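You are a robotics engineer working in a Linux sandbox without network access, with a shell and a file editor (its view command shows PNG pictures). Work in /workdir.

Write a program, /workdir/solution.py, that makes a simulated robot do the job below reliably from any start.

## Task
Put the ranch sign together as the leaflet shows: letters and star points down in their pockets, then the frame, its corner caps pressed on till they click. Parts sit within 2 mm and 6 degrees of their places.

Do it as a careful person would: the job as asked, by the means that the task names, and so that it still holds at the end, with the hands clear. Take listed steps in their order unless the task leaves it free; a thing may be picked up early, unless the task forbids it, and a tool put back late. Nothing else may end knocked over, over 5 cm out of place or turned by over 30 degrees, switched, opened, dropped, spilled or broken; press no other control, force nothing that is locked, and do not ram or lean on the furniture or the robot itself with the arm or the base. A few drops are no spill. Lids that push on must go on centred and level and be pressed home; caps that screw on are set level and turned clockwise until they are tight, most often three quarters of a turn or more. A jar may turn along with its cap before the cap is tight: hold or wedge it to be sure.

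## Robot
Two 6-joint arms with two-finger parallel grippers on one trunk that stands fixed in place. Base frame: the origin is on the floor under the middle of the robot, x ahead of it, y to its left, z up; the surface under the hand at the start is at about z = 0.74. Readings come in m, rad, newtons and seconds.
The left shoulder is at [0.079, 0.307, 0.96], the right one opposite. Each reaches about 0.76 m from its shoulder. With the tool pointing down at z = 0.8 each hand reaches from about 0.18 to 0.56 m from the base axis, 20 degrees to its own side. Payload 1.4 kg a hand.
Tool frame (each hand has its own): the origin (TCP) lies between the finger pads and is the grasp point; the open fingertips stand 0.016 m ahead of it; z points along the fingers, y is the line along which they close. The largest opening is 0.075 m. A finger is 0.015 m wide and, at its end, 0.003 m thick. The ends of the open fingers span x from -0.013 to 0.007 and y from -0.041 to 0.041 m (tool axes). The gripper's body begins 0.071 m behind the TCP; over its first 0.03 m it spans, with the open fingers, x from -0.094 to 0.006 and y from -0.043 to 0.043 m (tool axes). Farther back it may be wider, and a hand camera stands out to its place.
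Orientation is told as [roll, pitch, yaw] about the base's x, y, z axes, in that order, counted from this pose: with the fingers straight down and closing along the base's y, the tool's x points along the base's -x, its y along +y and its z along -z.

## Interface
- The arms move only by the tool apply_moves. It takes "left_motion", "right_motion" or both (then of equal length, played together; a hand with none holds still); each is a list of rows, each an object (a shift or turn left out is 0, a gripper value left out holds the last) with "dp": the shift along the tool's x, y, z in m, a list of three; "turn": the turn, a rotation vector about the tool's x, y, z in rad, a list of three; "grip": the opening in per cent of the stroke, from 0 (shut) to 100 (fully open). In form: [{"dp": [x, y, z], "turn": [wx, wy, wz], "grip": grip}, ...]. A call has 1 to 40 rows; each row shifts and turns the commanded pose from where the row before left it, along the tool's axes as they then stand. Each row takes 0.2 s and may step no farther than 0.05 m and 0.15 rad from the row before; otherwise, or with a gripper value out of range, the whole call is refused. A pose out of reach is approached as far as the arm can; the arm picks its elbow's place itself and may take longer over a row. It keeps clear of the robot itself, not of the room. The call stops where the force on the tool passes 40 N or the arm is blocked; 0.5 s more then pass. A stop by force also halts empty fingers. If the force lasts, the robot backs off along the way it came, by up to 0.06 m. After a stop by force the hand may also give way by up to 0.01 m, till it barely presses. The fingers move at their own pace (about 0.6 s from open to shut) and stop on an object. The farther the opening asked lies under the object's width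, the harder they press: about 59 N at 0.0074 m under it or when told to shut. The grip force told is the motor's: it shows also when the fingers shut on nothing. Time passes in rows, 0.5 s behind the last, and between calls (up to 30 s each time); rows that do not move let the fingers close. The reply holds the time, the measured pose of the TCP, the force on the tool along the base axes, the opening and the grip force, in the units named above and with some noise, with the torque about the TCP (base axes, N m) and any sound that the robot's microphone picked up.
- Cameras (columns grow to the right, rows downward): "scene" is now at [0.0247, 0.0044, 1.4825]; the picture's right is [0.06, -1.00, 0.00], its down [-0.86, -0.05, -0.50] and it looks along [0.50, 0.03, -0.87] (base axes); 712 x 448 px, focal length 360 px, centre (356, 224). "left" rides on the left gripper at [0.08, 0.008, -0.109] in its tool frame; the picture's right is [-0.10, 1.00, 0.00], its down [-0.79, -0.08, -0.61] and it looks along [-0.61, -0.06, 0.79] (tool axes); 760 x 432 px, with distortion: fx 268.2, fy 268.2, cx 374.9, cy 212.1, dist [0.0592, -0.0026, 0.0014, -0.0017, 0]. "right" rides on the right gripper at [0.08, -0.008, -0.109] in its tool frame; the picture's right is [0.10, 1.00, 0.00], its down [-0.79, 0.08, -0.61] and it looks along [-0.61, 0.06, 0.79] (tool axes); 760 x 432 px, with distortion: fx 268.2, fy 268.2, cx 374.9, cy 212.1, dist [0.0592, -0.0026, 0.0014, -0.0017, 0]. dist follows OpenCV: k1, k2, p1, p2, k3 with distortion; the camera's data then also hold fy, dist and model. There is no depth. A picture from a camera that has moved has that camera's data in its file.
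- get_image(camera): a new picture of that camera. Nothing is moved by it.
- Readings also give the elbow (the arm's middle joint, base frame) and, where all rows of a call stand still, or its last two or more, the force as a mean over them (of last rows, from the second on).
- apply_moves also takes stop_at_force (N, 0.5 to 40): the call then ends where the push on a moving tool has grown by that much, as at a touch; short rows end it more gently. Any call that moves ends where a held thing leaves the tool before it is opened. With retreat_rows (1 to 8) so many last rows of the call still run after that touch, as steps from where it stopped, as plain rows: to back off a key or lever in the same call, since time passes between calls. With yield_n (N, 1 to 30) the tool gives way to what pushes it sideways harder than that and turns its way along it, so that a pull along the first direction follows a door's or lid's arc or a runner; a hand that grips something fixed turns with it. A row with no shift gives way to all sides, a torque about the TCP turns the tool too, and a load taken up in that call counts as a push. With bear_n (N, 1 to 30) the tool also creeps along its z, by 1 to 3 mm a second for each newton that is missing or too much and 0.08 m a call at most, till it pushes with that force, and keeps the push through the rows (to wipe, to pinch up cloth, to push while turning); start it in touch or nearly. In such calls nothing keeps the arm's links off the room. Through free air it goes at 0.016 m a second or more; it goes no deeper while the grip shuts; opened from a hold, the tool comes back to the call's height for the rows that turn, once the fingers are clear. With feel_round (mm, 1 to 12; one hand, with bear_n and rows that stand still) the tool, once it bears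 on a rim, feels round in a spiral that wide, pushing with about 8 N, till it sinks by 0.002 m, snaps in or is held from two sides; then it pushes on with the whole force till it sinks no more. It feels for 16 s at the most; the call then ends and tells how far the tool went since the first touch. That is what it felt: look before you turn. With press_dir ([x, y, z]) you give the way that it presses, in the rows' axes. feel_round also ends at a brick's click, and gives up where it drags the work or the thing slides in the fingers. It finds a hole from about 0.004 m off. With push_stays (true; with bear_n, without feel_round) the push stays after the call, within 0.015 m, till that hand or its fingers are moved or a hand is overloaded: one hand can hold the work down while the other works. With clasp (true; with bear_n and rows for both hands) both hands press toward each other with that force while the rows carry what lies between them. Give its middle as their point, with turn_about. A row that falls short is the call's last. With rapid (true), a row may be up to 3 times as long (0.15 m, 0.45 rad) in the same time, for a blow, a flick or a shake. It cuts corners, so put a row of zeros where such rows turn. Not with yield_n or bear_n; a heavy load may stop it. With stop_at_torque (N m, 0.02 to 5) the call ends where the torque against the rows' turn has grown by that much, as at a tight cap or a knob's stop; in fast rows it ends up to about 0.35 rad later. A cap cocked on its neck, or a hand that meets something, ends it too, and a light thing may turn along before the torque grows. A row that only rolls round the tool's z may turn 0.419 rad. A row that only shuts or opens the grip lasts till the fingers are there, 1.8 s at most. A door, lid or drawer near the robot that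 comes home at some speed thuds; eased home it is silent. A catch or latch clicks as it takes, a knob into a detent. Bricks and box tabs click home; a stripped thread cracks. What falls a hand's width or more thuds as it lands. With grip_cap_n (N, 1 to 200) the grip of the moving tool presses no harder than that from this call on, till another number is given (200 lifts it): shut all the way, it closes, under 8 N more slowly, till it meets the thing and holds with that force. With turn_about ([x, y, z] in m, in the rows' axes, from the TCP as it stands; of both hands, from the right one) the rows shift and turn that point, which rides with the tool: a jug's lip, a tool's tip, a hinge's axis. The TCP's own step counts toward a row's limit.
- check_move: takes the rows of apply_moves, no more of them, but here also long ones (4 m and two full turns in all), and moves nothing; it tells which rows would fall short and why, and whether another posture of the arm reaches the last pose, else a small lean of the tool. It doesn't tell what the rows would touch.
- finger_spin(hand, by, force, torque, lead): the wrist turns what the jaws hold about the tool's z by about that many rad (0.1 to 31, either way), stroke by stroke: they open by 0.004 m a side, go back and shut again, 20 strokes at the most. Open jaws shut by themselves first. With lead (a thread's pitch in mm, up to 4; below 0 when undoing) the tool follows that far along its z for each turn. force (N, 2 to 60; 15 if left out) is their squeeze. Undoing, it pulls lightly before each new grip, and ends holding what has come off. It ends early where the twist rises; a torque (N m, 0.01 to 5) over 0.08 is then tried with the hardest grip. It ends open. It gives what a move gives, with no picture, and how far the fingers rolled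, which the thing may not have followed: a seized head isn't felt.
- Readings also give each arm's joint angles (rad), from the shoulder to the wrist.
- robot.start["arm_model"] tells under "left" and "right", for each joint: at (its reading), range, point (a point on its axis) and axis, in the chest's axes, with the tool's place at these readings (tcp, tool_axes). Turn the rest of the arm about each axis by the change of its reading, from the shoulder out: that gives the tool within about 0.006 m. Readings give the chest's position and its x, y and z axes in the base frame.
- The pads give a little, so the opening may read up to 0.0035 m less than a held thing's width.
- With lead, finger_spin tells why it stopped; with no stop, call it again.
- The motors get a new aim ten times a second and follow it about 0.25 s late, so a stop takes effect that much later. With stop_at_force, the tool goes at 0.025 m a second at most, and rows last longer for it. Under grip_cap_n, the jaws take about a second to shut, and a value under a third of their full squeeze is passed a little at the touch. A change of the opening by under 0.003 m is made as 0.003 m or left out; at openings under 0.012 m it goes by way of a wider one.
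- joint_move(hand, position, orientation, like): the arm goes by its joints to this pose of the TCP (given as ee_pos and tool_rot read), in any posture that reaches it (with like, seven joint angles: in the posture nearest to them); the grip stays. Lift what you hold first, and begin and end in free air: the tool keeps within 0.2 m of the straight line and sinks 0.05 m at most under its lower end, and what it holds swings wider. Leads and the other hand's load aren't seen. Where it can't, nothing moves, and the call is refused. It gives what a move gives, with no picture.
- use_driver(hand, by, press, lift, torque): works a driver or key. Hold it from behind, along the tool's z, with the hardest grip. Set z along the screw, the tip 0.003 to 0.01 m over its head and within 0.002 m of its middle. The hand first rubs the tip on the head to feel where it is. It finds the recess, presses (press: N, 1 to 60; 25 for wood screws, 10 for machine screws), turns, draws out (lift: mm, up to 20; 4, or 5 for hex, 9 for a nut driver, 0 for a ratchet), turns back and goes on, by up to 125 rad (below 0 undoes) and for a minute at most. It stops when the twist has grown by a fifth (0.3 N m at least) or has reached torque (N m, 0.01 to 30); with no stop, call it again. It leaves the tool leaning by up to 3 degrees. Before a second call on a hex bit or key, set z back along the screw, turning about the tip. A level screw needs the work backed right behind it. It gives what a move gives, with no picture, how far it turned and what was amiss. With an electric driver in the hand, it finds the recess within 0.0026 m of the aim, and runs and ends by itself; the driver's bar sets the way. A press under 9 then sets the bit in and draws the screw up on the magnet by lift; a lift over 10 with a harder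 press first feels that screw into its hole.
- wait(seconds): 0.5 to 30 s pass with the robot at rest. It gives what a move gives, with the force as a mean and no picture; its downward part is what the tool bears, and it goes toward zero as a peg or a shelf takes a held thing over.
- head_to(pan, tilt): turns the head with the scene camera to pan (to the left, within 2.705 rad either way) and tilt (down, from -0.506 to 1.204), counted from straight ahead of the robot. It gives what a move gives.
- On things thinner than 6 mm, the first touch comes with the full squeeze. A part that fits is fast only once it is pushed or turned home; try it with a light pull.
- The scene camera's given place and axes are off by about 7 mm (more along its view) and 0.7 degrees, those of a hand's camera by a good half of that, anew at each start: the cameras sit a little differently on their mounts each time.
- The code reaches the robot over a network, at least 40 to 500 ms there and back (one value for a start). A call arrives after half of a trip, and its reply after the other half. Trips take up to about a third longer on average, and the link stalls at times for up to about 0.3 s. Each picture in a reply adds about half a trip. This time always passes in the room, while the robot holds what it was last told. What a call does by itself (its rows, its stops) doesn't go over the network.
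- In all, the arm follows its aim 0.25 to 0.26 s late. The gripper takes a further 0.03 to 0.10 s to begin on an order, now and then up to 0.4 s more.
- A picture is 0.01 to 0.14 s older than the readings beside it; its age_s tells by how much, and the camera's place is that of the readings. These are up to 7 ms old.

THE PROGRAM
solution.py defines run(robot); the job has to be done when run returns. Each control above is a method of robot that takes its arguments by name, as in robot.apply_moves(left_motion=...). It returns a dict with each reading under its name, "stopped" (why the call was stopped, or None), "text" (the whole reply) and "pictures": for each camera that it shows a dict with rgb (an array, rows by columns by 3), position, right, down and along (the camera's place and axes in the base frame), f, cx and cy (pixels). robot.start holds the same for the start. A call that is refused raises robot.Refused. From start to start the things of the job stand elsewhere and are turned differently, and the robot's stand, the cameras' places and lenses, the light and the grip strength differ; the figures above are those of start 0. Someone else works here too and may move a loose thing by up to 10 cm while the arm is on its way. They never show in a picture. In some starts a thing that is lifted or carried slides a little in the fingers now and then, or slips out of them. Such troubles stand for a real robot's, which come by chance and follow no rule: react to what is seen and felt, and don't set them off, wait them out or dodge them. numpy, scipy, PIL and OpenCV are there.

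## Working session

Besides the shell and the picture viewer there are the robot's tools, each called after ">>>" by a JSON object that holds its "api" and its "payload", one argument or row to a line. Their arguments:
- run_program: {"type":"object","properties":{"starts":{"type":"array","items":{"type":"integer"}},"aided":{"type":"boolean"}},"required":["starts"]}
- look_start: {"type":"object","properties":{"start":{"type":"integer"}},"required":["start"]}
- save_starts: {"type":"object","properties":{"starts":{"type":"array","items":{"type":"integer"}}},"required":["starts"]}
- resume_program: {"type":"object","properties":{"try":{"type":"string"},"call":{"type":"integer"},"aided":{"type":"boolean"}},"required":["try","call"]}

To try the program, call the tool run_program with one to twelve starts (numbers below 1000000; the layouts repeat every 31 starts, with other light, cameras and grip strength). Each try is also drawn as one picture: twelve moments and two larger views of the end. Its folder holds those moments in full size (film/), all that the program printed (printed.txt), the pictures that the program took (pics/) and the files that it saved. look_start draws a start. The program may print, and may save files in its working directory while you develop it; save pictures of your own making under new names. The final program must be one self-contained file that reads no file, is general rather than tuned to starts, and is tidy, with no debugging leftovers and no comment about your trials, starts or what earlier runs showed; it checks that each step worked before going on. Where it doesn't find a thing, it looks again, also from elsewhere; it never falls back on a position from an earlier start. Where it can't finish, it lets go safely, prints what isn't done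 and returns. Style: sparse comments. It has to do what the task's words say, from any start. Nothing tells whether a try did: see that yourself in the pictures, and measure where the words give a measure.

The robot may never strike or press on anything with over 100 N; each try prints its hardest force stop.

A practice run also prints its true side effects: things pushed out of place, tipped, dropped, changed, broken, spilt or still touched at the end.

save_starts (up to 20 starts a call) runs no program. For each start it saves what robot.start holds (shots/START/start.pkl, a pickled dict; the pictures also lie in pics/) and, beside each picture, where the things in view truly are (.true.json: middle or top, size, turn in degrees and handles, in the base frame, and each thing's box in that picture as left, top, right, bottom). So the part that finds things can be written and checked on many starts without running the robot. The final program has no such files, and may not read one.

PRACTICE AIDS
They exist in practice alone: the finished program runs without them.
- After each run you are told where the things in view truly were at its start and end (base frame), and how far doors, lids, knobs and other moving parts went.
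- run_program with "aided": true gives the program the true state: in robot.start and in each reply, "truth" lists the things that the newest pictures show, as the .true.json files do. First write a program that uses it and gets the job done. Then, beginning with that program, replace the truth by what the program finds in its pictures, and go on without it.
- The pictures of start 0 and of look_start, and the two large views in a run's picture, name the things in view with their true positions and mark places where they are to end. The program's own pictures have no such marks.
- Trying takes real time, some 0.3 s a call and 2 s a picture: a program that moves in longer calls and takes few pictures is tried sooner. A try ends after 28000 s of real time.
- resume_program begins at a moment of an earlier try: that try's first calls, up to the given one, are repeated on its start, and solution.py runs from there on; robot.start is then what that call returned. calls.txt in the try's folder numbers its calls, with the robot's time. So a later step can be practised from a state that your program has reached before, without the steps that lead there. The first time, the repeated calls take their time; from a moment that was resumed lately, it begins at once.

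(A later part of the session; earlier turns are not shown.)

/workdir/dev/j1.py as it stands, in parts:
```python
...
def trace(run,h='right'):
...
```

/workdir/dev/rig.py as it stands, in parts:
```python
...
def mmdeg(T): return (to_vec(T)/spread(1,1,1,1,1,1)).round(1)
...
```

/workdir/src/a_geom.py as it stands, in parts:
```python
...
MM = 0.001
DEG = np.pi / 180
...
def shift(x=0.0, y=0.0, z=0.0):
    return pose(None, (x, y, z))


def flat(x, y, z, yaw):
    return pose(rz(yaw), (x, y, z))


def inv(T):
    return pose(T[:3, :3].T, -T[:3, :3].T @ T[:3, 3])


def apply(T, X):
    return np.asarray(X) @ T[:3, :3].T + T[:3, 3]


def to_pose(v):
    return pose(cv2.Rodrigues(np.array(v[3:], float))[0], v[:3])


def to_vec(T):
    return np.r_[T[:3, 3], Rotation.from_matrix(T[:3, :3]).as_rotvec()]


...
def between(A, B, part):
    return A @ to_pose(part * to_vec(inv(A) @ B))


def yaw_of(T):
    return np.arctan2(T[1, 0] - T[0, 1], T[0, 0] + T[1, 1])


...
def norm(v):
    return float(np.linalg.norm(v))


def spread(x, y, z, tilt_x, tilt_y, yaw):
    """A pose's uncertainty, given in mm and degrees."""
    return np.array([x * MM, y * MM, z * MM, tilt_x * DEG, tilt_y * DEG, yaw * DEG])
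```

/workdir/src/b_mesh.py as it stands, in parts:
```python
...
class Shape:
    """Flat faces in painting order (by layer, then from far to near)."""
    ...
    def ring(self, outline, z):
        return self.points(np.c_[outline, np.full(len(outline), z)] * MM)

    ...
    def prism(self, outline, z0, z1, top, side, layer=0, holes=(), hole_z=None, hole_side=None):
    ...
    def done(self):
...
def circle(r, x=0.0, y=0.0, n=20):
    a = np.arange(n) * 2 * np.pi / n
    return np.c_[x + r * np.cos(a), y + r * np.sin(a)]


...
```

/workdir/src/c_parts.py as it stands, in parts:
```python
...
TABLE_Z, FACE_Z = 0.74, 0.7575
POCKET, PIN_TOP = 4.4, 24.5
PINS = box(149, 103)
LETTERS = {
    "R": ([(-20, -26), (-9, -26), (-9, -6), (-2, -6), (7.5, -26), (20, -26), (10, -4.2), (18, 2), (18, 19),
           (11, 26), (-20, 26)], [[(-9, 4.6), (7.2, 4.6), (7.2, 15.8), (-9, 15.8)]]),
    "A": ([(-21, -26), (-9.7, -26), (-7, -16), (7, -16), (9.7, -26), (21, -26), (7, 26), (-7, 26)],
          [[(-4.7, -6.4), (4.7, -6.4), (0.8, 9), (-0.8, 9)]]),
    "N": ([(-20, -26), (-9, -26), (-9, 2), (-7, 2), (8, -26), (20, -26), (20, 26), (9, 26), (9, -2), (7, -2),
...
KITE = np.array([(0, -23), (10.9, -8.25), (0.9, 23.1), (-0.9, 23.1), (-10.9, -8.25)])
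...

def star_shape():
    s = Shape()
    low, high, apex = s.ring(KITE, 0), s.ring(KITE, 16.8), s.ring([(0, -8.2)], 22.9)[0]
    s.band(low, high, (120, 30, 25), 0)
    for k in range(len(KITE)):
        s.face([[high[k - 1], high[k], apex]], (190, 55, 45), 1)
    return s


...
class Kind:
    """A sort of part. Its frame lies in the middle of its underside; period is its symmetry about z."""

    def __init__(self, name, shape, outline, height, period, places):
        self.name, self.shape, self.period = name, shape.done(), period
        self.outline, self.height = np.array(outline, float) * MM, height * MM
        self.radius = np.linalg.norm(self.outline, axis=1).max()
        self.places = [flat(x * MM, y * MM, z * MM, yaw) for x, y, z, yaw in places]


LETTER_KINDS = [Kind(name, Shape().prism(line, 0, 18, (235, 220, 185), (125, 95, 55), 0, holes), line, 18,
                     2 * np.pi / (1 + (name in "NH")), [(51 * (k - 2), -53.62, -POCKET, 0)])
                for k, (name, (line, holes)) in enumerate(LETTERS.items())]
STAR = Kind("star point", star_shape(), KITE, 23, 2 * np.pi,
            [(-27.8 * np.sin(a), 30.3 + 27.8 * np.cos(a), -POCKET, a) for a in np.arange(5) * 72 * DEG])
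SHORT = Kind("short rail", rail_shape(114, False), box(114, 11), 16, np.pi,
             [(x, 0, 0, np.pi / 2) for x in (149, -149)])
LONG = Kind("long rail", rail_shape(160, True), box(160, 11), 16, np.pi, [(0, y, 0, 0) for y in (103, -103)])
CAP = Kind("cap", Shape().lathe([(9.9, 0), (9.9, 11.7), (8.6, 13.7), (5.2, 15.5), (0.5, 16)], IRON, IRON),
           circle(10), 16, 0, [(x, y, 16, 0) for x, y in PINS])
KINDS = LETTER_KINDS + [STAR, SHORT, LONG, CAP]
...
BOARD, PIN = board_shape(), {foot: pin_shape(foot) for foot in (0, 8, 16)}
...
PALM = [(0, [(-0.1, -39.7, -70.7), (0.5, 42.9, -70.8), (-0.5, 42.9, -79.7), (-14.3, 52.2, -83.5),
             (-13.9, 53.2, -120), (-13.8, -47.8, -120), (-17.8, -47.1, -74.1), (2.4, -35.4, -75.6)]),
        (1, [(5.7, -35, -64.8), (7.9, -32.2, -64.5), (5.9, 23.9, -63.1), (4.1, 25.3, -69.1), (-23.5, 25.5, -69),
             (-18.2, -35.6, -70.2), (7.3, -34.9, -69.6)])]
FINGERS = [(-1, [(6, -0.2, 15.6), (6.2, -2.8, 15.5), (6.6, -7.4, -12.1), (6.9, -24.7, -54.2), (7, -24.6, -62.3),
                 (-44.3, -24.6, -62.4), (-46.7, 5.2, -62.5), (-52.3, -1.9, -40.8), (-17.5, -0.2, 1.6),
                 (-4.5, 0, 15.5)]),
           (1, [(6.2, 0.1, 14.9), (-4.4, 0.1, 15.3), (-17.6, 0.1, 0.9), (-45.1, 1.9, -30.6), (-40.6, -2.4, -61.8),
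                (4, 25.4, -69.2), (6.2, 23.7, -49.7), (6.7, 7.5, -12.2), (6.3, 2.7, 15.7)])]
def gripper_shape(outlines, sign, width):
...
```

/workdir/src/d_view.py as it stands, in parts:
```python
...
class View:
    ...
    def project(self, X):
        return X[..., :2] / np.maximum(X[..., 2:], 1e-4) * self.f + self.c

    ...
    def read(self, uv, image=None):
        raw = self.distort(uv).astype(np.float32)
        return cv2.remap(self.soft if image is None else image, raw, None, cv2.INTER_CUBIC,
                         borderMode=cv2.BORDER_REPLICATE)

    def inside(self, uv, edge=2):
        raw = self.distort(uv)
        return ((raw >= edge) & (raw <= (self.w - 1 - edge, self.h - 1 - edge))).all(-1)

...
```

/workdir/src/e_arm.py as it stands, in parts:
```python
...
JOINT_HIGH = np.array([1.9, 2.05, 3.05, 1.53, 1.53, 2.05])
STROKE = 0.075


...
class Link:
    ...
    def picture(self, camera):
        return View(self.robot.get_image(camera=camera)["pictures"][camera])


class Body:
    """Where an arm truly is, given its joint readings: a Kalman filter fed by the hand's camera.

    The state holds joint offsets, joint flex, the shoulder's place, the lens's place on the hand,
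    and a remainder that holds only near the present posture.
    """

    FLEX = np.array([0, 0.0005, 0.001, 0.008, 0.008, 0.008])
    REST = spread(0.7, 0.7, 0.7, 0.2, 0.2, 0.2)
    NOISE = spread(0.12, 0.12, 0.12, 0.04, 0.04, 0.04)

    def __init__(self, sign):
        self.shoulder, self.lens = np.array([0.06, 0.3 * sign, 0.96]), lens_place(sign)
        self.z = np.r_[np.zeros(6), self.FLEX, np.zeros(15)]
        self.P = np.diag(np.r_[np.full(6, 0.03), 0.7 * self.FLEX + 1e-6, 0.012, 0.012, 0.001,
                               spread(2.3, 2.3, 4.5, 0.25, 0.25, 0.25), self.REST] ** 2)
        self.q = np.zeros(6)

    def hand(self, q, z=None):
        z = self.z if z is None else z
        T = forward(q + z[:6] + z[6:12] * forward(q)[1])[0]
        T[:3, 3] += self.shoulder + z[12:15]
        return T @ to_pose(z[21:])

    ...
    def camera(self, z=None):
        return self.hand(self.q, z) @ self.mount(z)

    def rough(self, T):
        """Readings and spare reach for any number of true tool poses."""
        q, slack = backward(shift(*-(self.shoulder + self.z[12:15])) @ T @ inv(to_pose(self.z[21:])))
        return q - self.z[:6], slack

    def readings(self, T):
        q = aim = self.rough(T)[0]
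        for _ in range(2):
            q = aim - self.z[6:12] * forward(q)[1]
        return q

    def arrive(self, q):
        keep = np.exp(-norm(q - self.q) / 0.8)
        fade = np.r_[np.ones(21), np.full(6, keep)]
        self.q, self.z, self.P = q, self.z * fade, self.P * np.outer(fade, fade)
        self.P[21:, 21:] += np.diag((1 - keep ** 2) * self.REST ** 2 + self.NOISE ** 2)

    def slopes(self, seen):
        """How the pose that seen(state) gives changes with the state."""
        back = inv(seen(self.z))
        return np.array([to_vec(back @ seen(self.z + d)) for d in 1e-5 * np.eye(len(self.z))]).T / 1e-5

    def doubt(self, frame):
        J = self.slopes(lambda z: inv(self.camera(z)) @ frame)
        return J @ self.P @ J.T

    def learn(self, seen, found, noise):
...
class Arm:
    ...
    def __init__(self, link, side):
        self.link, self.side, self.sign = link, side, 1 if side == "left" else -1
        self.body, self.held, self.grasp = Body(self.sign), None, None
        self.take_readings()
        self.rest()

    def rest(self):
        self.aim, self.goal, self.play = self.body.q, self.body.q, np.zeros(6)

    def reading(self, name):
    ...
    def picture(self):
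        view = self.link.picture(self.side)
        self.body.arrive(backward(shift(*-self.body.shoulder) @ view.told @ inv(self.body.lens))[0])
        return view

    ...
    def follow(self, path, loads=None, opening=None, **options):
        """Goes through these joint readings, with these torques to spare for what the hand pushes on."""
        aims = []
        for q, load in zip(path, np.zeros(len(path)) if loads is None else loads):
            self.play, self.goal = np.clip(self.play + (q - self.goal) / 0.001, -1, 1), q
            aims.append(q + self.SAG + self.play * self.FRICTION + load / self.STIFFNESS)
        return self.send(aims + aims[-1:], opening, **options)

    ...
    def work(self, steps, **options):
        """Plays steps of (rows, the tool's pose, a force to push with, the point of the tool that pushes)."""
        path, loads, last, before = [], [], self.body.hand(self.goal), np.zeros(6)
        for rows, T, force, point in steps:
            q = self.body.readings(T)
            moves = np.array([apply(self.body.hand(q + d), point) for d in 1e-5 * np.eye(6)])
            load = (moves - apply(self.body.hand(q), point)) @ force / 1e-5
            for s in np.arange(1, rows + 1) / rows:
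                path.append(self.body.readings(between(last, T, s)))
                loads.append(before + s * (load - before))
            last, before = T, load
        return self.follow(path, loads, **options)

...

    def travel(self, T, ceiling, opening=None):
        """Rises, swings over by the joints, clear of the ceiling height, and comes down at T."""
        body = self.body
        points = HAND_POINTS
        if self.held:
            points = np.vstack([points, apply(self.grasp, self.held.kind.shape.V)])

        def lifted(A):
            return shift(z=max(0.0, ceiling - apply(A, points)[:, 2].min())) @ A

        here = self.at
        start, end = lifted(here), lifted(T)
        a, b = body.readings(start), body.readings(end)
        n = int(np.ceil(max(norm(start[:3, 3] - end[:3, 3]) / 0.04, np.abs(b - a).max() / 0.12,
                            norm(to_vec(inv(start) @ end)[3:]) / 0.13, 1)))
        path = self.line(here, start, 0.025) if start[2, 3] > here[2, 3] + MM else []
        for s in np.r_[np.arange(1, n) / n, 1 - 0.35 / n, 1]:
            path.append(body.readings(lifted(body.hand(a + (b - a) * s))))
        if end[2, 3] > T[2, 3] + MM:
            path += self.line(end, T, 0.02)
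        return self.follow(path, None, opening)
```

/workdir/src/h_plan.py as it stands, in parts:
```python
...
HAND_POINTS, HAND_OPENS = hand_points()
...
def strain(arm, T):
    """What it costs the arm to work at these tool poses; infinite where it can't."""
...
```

```bash
cd /workdir; grep -h -B1 "TRY star point 0" runs/012_*/out.txt | grep -v '^--' | cut -c1-200 | sed 's/  */ /g'
```

```text
 hover 64 [ 0.6 0.3 0.2 -0.2 0.2 -0.3] b0.84 p0.59 slip 0.2/0.5
 TRY star point 0 OK (1.8 -1.3 -0.4) (0.4 -0.6 -0.8) (1.1 -1.1 -2.5) (1.8 -2.3 -1.4) (2.8 -1.6 -0.1) [-0.3 1.5 0.2 1. 0.8 0.5] b0.83 p0.28 slip 0.1/0.8
 hover 178 [-1.4 1.3 -0.5 -0.6 0.7 0.6] b0.69 p0.35 slip 0.5/1.0
 TRY star point 0 OK (3.3 -1.6 1.6) (-2.0 0.3 -0.0) (-1.1 0.3 -1.2) (2.3 -0.9 -1.3) (0.7 -1.0 -0.4) [-0.7 1.4 0.1 1.3 0.3 -0.9] b0.65 p0.42 slip 0.7/1.0
 hover 230 [-3.2 -0. -3.9 -4. -5.2 1. ] b0.64 p0.27 slip 5.0/5.2
 TRY star point 0 FAIL (10.5 -1.3 -4.3) (-13.1 -2.1 6.3) (-2.6 -2.2 -4.1) (9.6 -3.4 -11.5) (5.4 -0.9 -7.7) [ 2.8 9.5 -12.7 -1.3 3.1 7.5] b0.57 p0.16 slip 5.9/7.6
 hover 239 [-1.4 -2.1 1.2 0.6 5.1 3.8] b0.62 p0.26 slip 1.8/5.1
 TRY star point 0 OK (12.7 -1.7 -7.6) (-13.3 -1.3 3.7) (-3.8 -1.4 -4.6) (15.7 -5.1 -14.1) (8.5 -0.8 -8.9) [-2.8 8.4 -9. 2.6 0.4 -0.3] b0.57 p0.13 slip 0.5/0.3
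 hover 29 [ 0.4 -1.1 1.1 -0. 0.5 -0. ] b0.79 p0.43 slip 0.2/0.3
 TRY star point 0 FAIL (3.3 2.2 1.2) (-17.4 0.9 1.5) (-14.4 -0.2 0.9) (-10.7 -0.8 2.1) (-5.6 -2.7 2.2) [-0.9 -8.4 1.7 -1.5 0. 0.2] b0.79 p0.50 slip 0.2/0.3
 hover 275 [ 5.4 3.4 0.3 1.1 -0.2 0.5] b0.66 p0.42 slip 0.1/0.6
 TRY star point 0 FAIL (6.6 -0.2 1.4) (-10.9 0.6 4.4) (-10.4 0.8 3.2) (-6.5 2.6 4.9) (-2.3 2.4 4.8) [ 2.3 -2.6 4.5 0. -0.3 0.3] b0.59 p0.29 slip 0.2/0.3
 hover 284 [ 3.8 3.1 0.4 0.4 -0.3 0.6] b0.67 p0.38 slip 0.1/0.1
 TRY star point 0 OK (7.4 0.8 1.6) (-3.4 -0.6 2.8) (-2.8 -0.3 2.3) (-1.4 0.6 -0.1) (-1.8 0.8 0.3) [-0.1 -1.8 -0.2 -0.1 -0.5 0.8] b0.59 p0.32 slip 0.1/0.5
 hover 92 [ 0.4 -1.8 3.4 0.4 -0.9 -0.4] b0.63 p0.54 slip 0.2/0.6
 TRY star point 0 FAIL (1.9 -0.2 0.5) (-3.2 -1.3 -0.1) (-2.1 -1.1 0.0) (1.3 0.1 0.7) (0.7 0.7 1.7) [-0.2 0.3 1.5 0.2 1.2 0.2] b0.75 p0.58 slip 0.4/1.0
 hover 110 [ 0.4 -2.3 -0.1 -0.3 -1.9 -0.6] b0.63 p0.55 slip 1.6/1.9
 TRY star point 0 FAIL (3.4 0.2 0.3) (-1.3 -0.6 -0.1) (-0.3 -0.9 -0.4) (2.5 0.4 0.8) (2.0 0.8 1.3) [-0.1 0.1 1.7 0.2 0.9 0.1] b0.74 p0.58 slip 0.5/0.8
 hover 119 [ 0.8 -1.4 1.9 0.2 -0.9 -0.7] b0.64 p0.56 slip 0.2/0.9
 TRY star point 0 OK (3.1 0.3 0.9) (-1.6 -0.1 0.5) (-0.3 -0.7 -0.4) (2.1 0.2 0.8) (2.1 0.6 1.3) [-0.1 0. 1.4 0.2 -0.5 0. ] b0.75 p0.64 slip 0.2/0.6
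 hover 29 [ 0.5 1.4 1. -0.5 -1.5 0.3] b0.80 p0.62 slip 0.4/1.2
 TRY star point 0 OK (5.2 -1.0 2.3) (-2.0 0.1 -0.3) (-0.9 0.1 -1.2) (1.1 0.6 0.0) (1.8 0.9 1.5) [-0.5 -0.2 0.8 -0.3 -0. -0.3] b0.80 p0.67 slip 0.1/0.2
 hover 55 [-0.1 0.6 -1. -0.4 -0.4 -0.3] b0.73 p0.58 slip 0.3/0.3
 TRY star point 0 FAIL (3.1 -2.9 3.5) (-1.6 -0.4 4.0) (-1.5 -1.0 3.0) (0.1 -3.2 3.5) (2.3 -2.4 4.1) [-2.2 1.1 4.5 0.2 -0.8 -0.1] b0.70 p0.41 slip 0.3/0.9
 hover 64 [-4.5 -0.5 -2.5 -0.7 1.1 -0.2] b0.74 p0.53 slip 0.3/1.1
 TRY star point 0 OK (3.5 -1.6 0.5) (0.8 0.6 0.3) (1.0 -0.1 -2.8) (1.7 -1.5 -1.5) (2.9 -1.2 -0.8) [ 0.2 1.3 -0.2 0.6 -0.6 -0.8] b0.69 p0.25 slip 0.3/0.8
 hover 143 [ 0.9 0.9 0.9 -0.2 -2.2 0.7] b0.78 p0.50 slip 0.8/2.3
 TRY star point 0 FAIL (2.6 2.4 1.9) (-11.2 -0.0 1.7) (-11.6 -1.2 0.6) (-8.6 -1.9 1.6) (-3.4 -2.5 2.4) [-1. -3.2 1.9 -0.5 -0.3 -0.7] b0.75 p0.50 slip 0.3/0.8
 hover 152 [-0.5 -1.2 3.5 0.8 -0.4 0.3] b0.74 p0.38 slip 1.7/1.0
 TRY star point 0 FAIL (2.3 0.2 2.0) (-13.6 -0.7 2.8) (-12.2 -0.8 2.0) (-7.9 -0.7 3.4) (-5.7 -1.5 4.2) [-0.6 -6.6 2.8 -0.4 1.5 -0.8] b0.69 p0.44 slip 0.9/1.4
 hover 161 [ 1.3 -1.6 2.2 -1.3 -1.9 0.8] b0.77 p0.45 slip 0.5/1.7
 TRY star point 0 FAIL (4.1 3.2 1.9) (-10.9 0.8 1.7) (-10.0 0.1 1.1) (-7.2 -0.4 2.1) (-5.4 -1.6 2.7) [-0.9 -6.1 2.6 -0.2 0.9 -0.6] b0.69 p0.47 slip 0.1/0.7
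 hover 213 [ 1.1 -3.3 1.4 -1.9 1. -0.4] b0.57 p0.10 slip 2.1/2.1
 TRY star point 0 FAIL (5.9 2.6 -5.6) (-13.2 -0.0 -4.1) (-11.7 -0.6 -4.5) (-6.2 -0.1 0.1) (-2.7 -5.2 1.5) [-0.8 -5.5 4.1 -9.4 1.1 5.1] b0.50 p0.26 slip 3.5/9.4
 hover 266 [ 4.3 0. 1.1 0. -0.3 -1.1] b0.66 p0.23 slip 0.4/1.3
 TRY star point 0 FAIL (8.6 1.4 -2.6) (-10.3 1.1 3.7) (-10.5 1.6 2.2) (9.8 -1.3 -10.0) (9.7 1.6 -9.3) [ -2.5 9.4 -10.7 4.2 4.2 -3.7] b0.57 p0.18 slip 3.7/4.1
```

```bash
cd /workdir/src; python - <<'E'
def sub(p,*pairs):
    s=open(p).read()
    for a,b in pairs:
        assert s.count(a)==1,(p,a,s.count(a)); s=s.replace(a,b)
    open(p,'w').write(s)
sub('a_geom.py',('''    return np.array([x * MM, y * MM, z * MM, tilt_x * DEG, tilt_y * DEG, yaw * DEG])
''','''    return np.array([x * MM, y * MM, z * MM, tilt_x * DEG, tilt_y * DEG, yaw * DEG])


def carried(sigma, T):
    """The covariance of a pose T that rides on a frame with this uncertainty."""
    A = np.kron(np.eye(2), T[:3, :3].T)
    A[:3, 3:] = T[:3, :3].T @ np.cross(np.eye(3), T[:3, 3]).T
    return A * sigma ** 2 @ A.T
'''))
sub('c_parts.py',('''def star_shape():
    s = Shape()
    low, high, apex = s.ring(KITE, 0),''','''def letter_shape(name, foot):
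    return Shape().prism(LETTERS[name][0], foot, 18, (235, 220, 185), (125, 95, 55), 0, LETTERS[name][1])


def star_shape(foot):
    s = Shape()
    low, high, apex = s.ring(KITE, foot),'''),
('''    def __init__(self, name, shape, outline, height, period, places):
        self.name, self.shape, self.period = name, shape.done(), period
''','''    def __init__(self, name, shape, outline, height, period, places, sunk=None):
        self.name, self.shape, self.period = name, shape.done(), period
        self.sunk = sunk.done() if sunk else self.shape
'''),
('''LETTER_KINDS = [Kind(name, Shape().prism(line, 0, 18, (235, 220, 185), (125, 95, 55), 0, holes), line, 18,
                     2 * np.pi / (1 + (name in "NH")), [(51 * (k - 2), -53.62, -POCKET, 0)])
                for k, (name, (line, holes)) in enumerate(LETTERS.items())]
STAR = Kind("star point", star_shape(), KITE, 23, 2 * np.pi,
            [(-27.8 * np.sin(a), 30.3 + 27.8 * np.cos(a), -POCKET, a) for a in np.arange(5) * 72 * DEG])
''','''LETTER_KINDS = [Kind(name, letter_shape(name, 0), LETTERS[name][0], 18, 2 * np.pi / (1 + (name in "NH")),
                     [(51 * (k - 2), -53.62, -POCKET, 0)], letter_shape(name, POCKET))
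                for k, name in enumerate(LETTERS)]
STAR = Kind("star point", star_shape(0), KITE, 23, 2 * np.pi,
            [(-27.8 * np.sin(a), 30.3 + 27.8 * np.cos(a), -POCKET, a) for a in np.arange(5) * 72 * DEG],
            star_shape(POCKET))
'''))
sub('e_arm.py',('''    The state holds joint offsets, joint flex, the shoulder's place, the lens's place on the hand,
    and a remainder that holds only near the present posture.
''','''    The state holds joint offsets, joint flex, the shoulder's place, the lens's place on the hand,
    a remainder that holds only near the present posture, and the place of the part to be taken.
'''),
('self.z = np.r_[np.zeros(6), self.FLEX, np.zeros(15)]','self.z = np.r_[np.zeros(6), self.FLEX, np.zeros(18)]'),
('''self.REST] ** 2)
        self.q = np.zeros(6)''','''self.REST, np.ones(3)] ** 2)
        self.q, self.spot = np.zeros(6), np.eye(4)'''),
('return T @ to_pose(z[21:])','return T @ to_pose(z[21:27])'),
('inv(to_pose(self.z[21:]))','inv(to_pose(self.z[21:27]))'),
('np.full(6, keep)]','np.full(6, keep), np.ones(3)]'),
('self.P[21:, 21:] +=','self.P[21:27, 21:27] +='),
('''    def rough(self, T):''','''    def mark(self, T, sigma):
        self.spot, self.z[27:], self.P[27:], self.P[:, 27:] = T, 0, 0, 0
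        self.P[27:, 27:] = np.diag(sigma[[0, 1, 5]] ** 2)

    def marked(self, z=None):
        x, y, yaw = (self.z if z is None else z)[27:]
        return self.spot @ flat(x, y, 0, yaw)

    def rough(self, T):'''),
('''    def doubt(self, frame):
        J = self.slopes(lambda z: inv(self.camera(z)) @ frame)
''','''    def doubt(self, seen):
        J = self.slopes(seen)
'''))
E
cat > f_bench.py <<'E'


# ---------------------------------------------------------------- what lies where

class Part:
    def __init__(self, kind, T):
        self.kind, self.T, self.place = kind, T, None

    @property
    def shape(self):
        return self.kind.shape if self.place is None else self.kind.sunk


def hull(points):
    return points[cv2.convexHull(np.float32(points), returnPoints=False)[:, 0]]


def outline_at(outline, T):
    return outline @ T[:2, :2].T + T[:2, 3]


class Block:
    """A convex obstacle with upright sides, under a level top and perhaps a slope (normal, offset)."""

    def __init__(self, corners, top, slope=None):
        P = self.corners = hull(np.array(corners, float))
        n = (np.roll(P, -1, 0) - P)[:, ::-1] * (1, -1)
        self.normals = n / np.linalg.norm(n, axis=1, keepdims=True)
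        self.offsets, self.top, self.slope = (self.normals * P).sum(1), top, slope

    def beside(self, X):
        return (X[..., :2] @ self.normals.T - self.offsets).max(-1)

    def gap(self, X):
        gap = np.maximum(self.beside(X), X[..., 2] - self.top)
        return gap if self.slope is None else np.maximum(gap, X @ self.slope[0] - self.slope[1])


def level(T, z=None):
    return flat(T[0, 3], T[1, 3], T[2, 3] if z is None else z, yaw_of(T))


class Bench:
    """The board and the parts, in a frame that the board defines and that is close to the base frame."""

    def __init__(self, board):
        self.board, self.parts, self.others, self.leaflet = board, [], [], None

    def goal(self, kind, place):
        return self.board @ kind.places[place]

    def placed(self, kind):
        return {p.place: p for p in self.parts if p.kind is kind and p.place is not None}

    def loose(self, kinds=KINDS):
        return [p for p in self.parts if p.kind in kinds and p.place is None]

    def open_places(self, kind):
        return [k for k in range(len(kind.places)) if k not in self.placed(kind)]

    def floor(self, xy):
        u, v = np.abs(apply(inv(self.board), (xy[0], xy[1], 0))[:2])
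        return FACE_Z if u < 0.160 and v < 0.114 else TABLE_Z

    def blocks(self, without=None):
        B = self.board
        blocks = [Block(outline_at(box(179, 133) * MM, B), FACE_Z - 0.008),
                  Block(outline_at(box(160, 114) * MM, B), FACE_Z - 0.001),
                  Block(box(0.165, 0.43), 0.895),
                  Block(outline_at(box(0.1, 1) + (0.76, 0), B), 2.0)]
        blocks += [Block(outline_at(circle(4, x, y, 8) * MM, B), FACE_Z + PIN_TOP * MM) for x, y in PINS]
        blocks += [Block(outline_at(p.kind.outline, p.T), p.T[2, 3] + min(p.kind.height, 0.019))
                   for p in self.parts if p is not without]
        return blocks + self.others + [self.leaflet] * bool(self.leaflet)

    def scenery(self, camera, without=None):
        """Shapes in painting order as (shape, pose in the camera's frame, part); True stands for the board."""
        eye, back = camera[:3, 3], inv(camera)
        rank = {SHORT: 1, LONG: 2, CAP: 4}
        rows = [(-1, 0, BOARD, self.board, True)]
        rows += [(0 if p.place is None else rank.get(p.kind, 0), -norm(p.T[:3, 3] - eye), p.shape, p.T, p)
                 for p in self.parts if p is not without]
        for x, y in PINS:
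            foot = 16 if int(y < 0) in self.placed(LONG) else 8 if int(x < 0) in self.placed(SHORT) else 0
            rows.append((3, 0, PIN[foot], self.board @ shift(x * MM, y * MM), True))
        return [(shape, back @ T, owner) for _, _, shape, T, owner in sorted(rows, key=lambda r: r[:2])]


class Sight:
    """A picture of a hand's camera, with all that is expected in it."""

    def __init__(self, bench, arm):
        self.bench, self.arm, self.body = bench, arm, arm.body
        self.view = arm.picture()
        self.hand = [gripper_shape(outlines, arm.sign, arm.width) for outlines in (FINGERS, PALM)]
        keep_sight(self)  #DEV

    def expected(self, camera):
        arm, hand = self.arm, inv(self.body.mount())
        rows = self.bench.scenery(camera, arm.held) + [(self.hand[0], hand, arm)]
        if arm.held:
            rows.append((arm.held.shape, hand @ arm.grasp, arm.held))
        return [r for r in rows + [(self.hand[1], hand, arm)]
                if r[2] is arm or self.view.inside(self.view.project(apply(r[1], r[0].V)), -150).any()]

    def fit(self, owners, frame, cov, reaches, gap=2.0, camera=None):
        rows = self.expected(self.body.camera() if camera is None else camera)
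        moving = [k for k, r in enumerate(rows) if any(r[2] is o for o in owners)]
        if not moving:
            return Fit(frame)
        return self.view.fit([r[:2] for r in rows], moving, frame, cov, reaches, gap)

    def own_hand(self):
        """Learns where the lens sits from the gripper's outline."""
        body, hand = self.body, inv(self.body.mount())
        fit = self.view.fit([(shape, hand) for shape in self.hand], [0, 1], np.eye(4),
                            spread(2.5, 2.5, 4, 0.3, 0.3, 0.3), (24, 10, 3, 2))
        if fit.share > 0.5:
            seen = body.mount()
            noise = fit.cov + np.diag(spread(0.2, 0.2, 0.4, 0.06, 0.06, 0.06) ** 2)
            body.learn(lambda z: inv(body.mount(z)) @ seen, fit.T, noise)
        return fit.share > 0.5

    def board(self, tries=2):
        """Finds the board and learns from it where the arm is."""
        body, board = self.body, self.bench.board

        def seen(z):
            return inv(body.camera(z)) @ board

        cov = 2 * body.doubt(seen) + np.diag(spread(0.5, 0.5, 0.5, 0.1, 0.1, 0.1) ** 2)
        root, rng, best = np.linalg.cholesky(cov), np.random.default_rng(1), Fit(None)
        unsure = np.sqrt(np.trace(cov[:3, :3])) > 0.008
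        for k in range(tries):
            frame = seen(body.z) @ to_pose(0.6 * (k > 0) * root @ rng.standard_normal(6))
            reaches = (40, 20, 8, 3, 2) if unsure else (20, 8, 3, 2) if k else (8, 3, 2)
            fit = self.fit([True], frame, cov * (1 + 3 * (k > 0)), reaches, 4.0, board @ inv(frame))
            if fit.share > best.share and fit.count > 80:
                best = fit
            if best.share > 0.55:
                break
        before = body.hand(body.q)  #DEV
        if best.share > 0.42:
            body.learn(seen, best.T, 2 * best.cov)
        note('b%.2f/%d' % (best.share, best.count), *(('d%.1f' % (1e3 * norm((body.hand(body.q) - before)[:3, 3])),) if best.count else ()), end=' ')  #DEV
        return best.share > 0.42

    def lying(self, part):
        """Finds the marked part, and learns where it lies."""
        body = self.body

        def seen(z):
            return inv(body.camera(z)) @ body.marked(z)

        part.T, frame = body.marked(), seen(body.z)
        cov = 2 * body.doubt(seen) + np.diag(spread(0.7, 0.7, 0.7, 0.3, 0.3, 0.5 * bool(part.kind.period) + 0.01) ** 2)
        loose = 2 * np.sqrt(cov[:2, :2].trace() / 2 + cov[5, 5] * part.kind.radius ** 2 / 4)
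        reach = int(np.clip(loose * self.view.f / max(frame[2, 3], 0.1), 8, 36))
        fit = self.fit([part], frame, cov, (reach, 8, 3, 2)[int(reach < 12):])
        if fit.share > 0.4:
            ray = inv(frame)[:3, 3]
            noise = 2 * fit.cov + np.diag(spread(0.3, 0.3, 0.3, 2, 2, 0.5) ** 2)
            noise[:3, :3] += np.outer(ray, ray) * 0.025 ** 2
            body.learn(seen, fit.T, noise)
        note('p%.2f/%d' % (fit.share, fit.count), mmdeg(inv(part.T) @ body.marked())[[0, 1, 5]], end=' ')  #DEV
        part.T = body.marked()
        return fit.share > 0.4

    def in_hand(self):
        """Finds the held part between the pads, where it was taken or where it has slid to."""
        arm, mount = self.arm, self.body.mount()
        fits, arm.grasp = [], arm.taken
        for sigma, reaches in ((spread(1.5, 0.5, 1.5, 0.7, 2, 1), (8, 3, 2)), (spread(6, 1, 6, 2, 10, 3), (24, 8, 3, 2))):
            fits.append(self.fit([arm.held], inv(mount) @ arm.taken, carried(sigma, arm.taken), reaches))
            if fits[0].share > 0.65:
                break
        slid = fits[-1].share > fits[0].share + 0.1
        fit = fits[int(slid)]
        note('h' + '|'.join('%.2f' % f.share for f in fits), mmdeg(mount @ fit.T @ inv(arm.taken)), end=' ')  #DEV
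        if fit.share > 0.25:
            arm.grasp = mount @ fit.T
            if slid:
                arm.taken = arm.grasp
        return fit.share > 0.25

    def seated(self, part):
        """Whether the part shows just as it would at part.T, in its place."""
        arm, frame = self.arm, inv(self.body.camera()) @ part.T
        grasp, arm.grasp = arm.grasp, inv(arm.at) @ part.T
        free = bool(part.kind.period)
        fit = self.fit([part], frame, spread(1.5, 1.5, 1, 1, 1, 2 * free + 0.01), (7, 3, 2))
        arm.grasp = grasp
        moved = self.view.project(apply(fit.T, part.shape.V)) - self.view.project(apply(frame, part.shape.V))
        off = np.linalg.norm(moved, axis=1).max() * frame[2, 3] / self.view.f
        note('s%.2f/%d off %.1f' % (fit.share, fit.count, off * 1e3), mmdeg(inv(frame) @ fit.T), end=' ')  #DEV
        return fit.share > 0.3 and off < 0.0015
E
python - <<'E'
s=open('/workdir/src/e_arm.py').read()
i=s.index('    def travel(self')
s=s[:i]+'''    def travel(self, T, blocks, opening=None):
        """Rises, swings over by the joints and round what stands tall, and comes down at T."""
        body, here = self.body, self.at
        points = HAND_POINTS + HAND_OPENS * max(self.width, opening or 0)
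        if self.held:
            points = np.vstack([points, apply(self.grasp, self.held.shape.V)])

        def lifted(A):
            return shift(z=max(0.0, CEILING - apply(A, points)[:, 2].min())) @ A

        def swing(stops):
            poses = [stops[0]]
            for A, B in zip(stops, stops[1:]):
                a, b = body.readings(A), body.readings(B)
                n = int(np.ceil(max(norm(A[:3, 3] - B[:3, 3]) / 0.04, np.abs(b - a).max() / 0.12,
                                    norm(to_vec(inv(A) @ B)[3:]) / 0.13, 1)))
                poses += [lifted(body.hand(a + (b - a) * s)) for s in np.arange(1, n + 1) / n]
            X = np.array([apply(A, points) for A in poses])
            gaps = np.min([block.gap(X).min(1) for block in blocks if block.top > CEILING], 0)
            steps = np.arange(len(poses))
            wanted = np.minimum(np.minimum(gaps[0] + 0.004 * steps, gaps[-1] + 0.004 * steps[::-1]), 0.025)
            return 1000 * max((wanted - gaps).max() - 0.002, 0), poses

        start, end, rng = lifted(here), lifted(T), np.random.default_rng(0)
        tight, poses = swing([start, end])
        a, b = body.readings(start), body.readings(end)
        for k in range(80):
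            if not tight and (k == 0 or k > 20):
                break
            via = body.hand(a + (b - a) * np.repeat(rng.random(2), 3))
            via = lifted(shift(*rng.uniform((-0.15, -0.1, 0), (0.08, 0.1, 0.06))) @ via)
            if np.isfinite(strain(self, via)):
                tight, poses = min((tight, poses), swing([start, via, end]), key=lambda way: 3 * way[0] + len(way[1]))
        if k: note('(via', k, round(tight, 1), ')', end=' ')  #DEV
        path = self.line(here, start, 0.025) if start[2, 3] > here[2, 3] + MM else []
        path += [body.readings(A) for A in poses[1:-1] + [between(poses[-2], end, 0.65), end]]
        if end[2, 3] > T[2, 3] + MM:
            path += self.line(end, T, 0.02)
        return self.follow(path, None, opening)
'''
s=s.replace("STROKE = 0.075\n","STROKE, CEILING = 0.075, 0.795\n")
s=s.replace("self.body, self.held, self.grasp = Body(self.sign), None, None","self.body, self.held, self.grasp, self.taken = Body(self.sign), None, None, None")
s=s.replace("""        path, loads, last, before = [], [], self.body.hand(self.goal), np.zeros(6)
""","""        path, loads, last, before = [], [], self.body.hand(self.goal), self.load
""")
s=s.replace("""        self.aim, self.goal, self.play = self.body.q, self.body.q, np.zeros(6)
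""","""        self.aim, self.goal, self.play, self.load = self.body.q, self.body.q, np.zeros(6), np.zeros(6)
""")
s=s.replace("""        for q, load in zip(path, np.zeros(len(path)) if loads is None else loads):
            self.play, self.goal = np.clip(self.play + (q - self.goal) / 0.001, -1, 1), q
""","""        for q, load in zip(path, np.zeros((len(path), 6)) if loads is None else loads):
            self.play, self.goal, self.load = np.clip(self.play + (q - self.goal) / 0.001, -1, 1), q, load
""")
open('/workdir/src/e_arm.py','w').write(s)
E
grep -n "radius\|middle" g_survey.py h_plan.py | head -30
```

```text
g_survey.py:154:        size = 2 * int(kinds[0].radius / CELL + 9)
g_survey.py:158:            middle = cells.mean(0).round()
g_survey.py:159:            low, high = np.minimum(cells.min(0) + 3, middle - 6), np.maximum(cells.max(0) - 3, middle + 6)
g_survey.py:161:            floor = self.bench.floor(chart.point(middle, FACE_Z + 0.01))
g_survey.py:162:            spot = chart.point(middle, floor + 0.012)
g_survey.py:166:                    kind, flat(*spot[:2], floor, yaw), middle - size // 2, size), cv2.TM_CCORR) for yaw in yaws])
g_survey.py:167:                for _ in range(1 + int(len(cells) * CELL ** 2 > 2.2 * kind.radius ** 2) * 2):
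h_plan.py:71:        if norm(block.middle - T[:2, 3]) < block.radius + 0.18:
```

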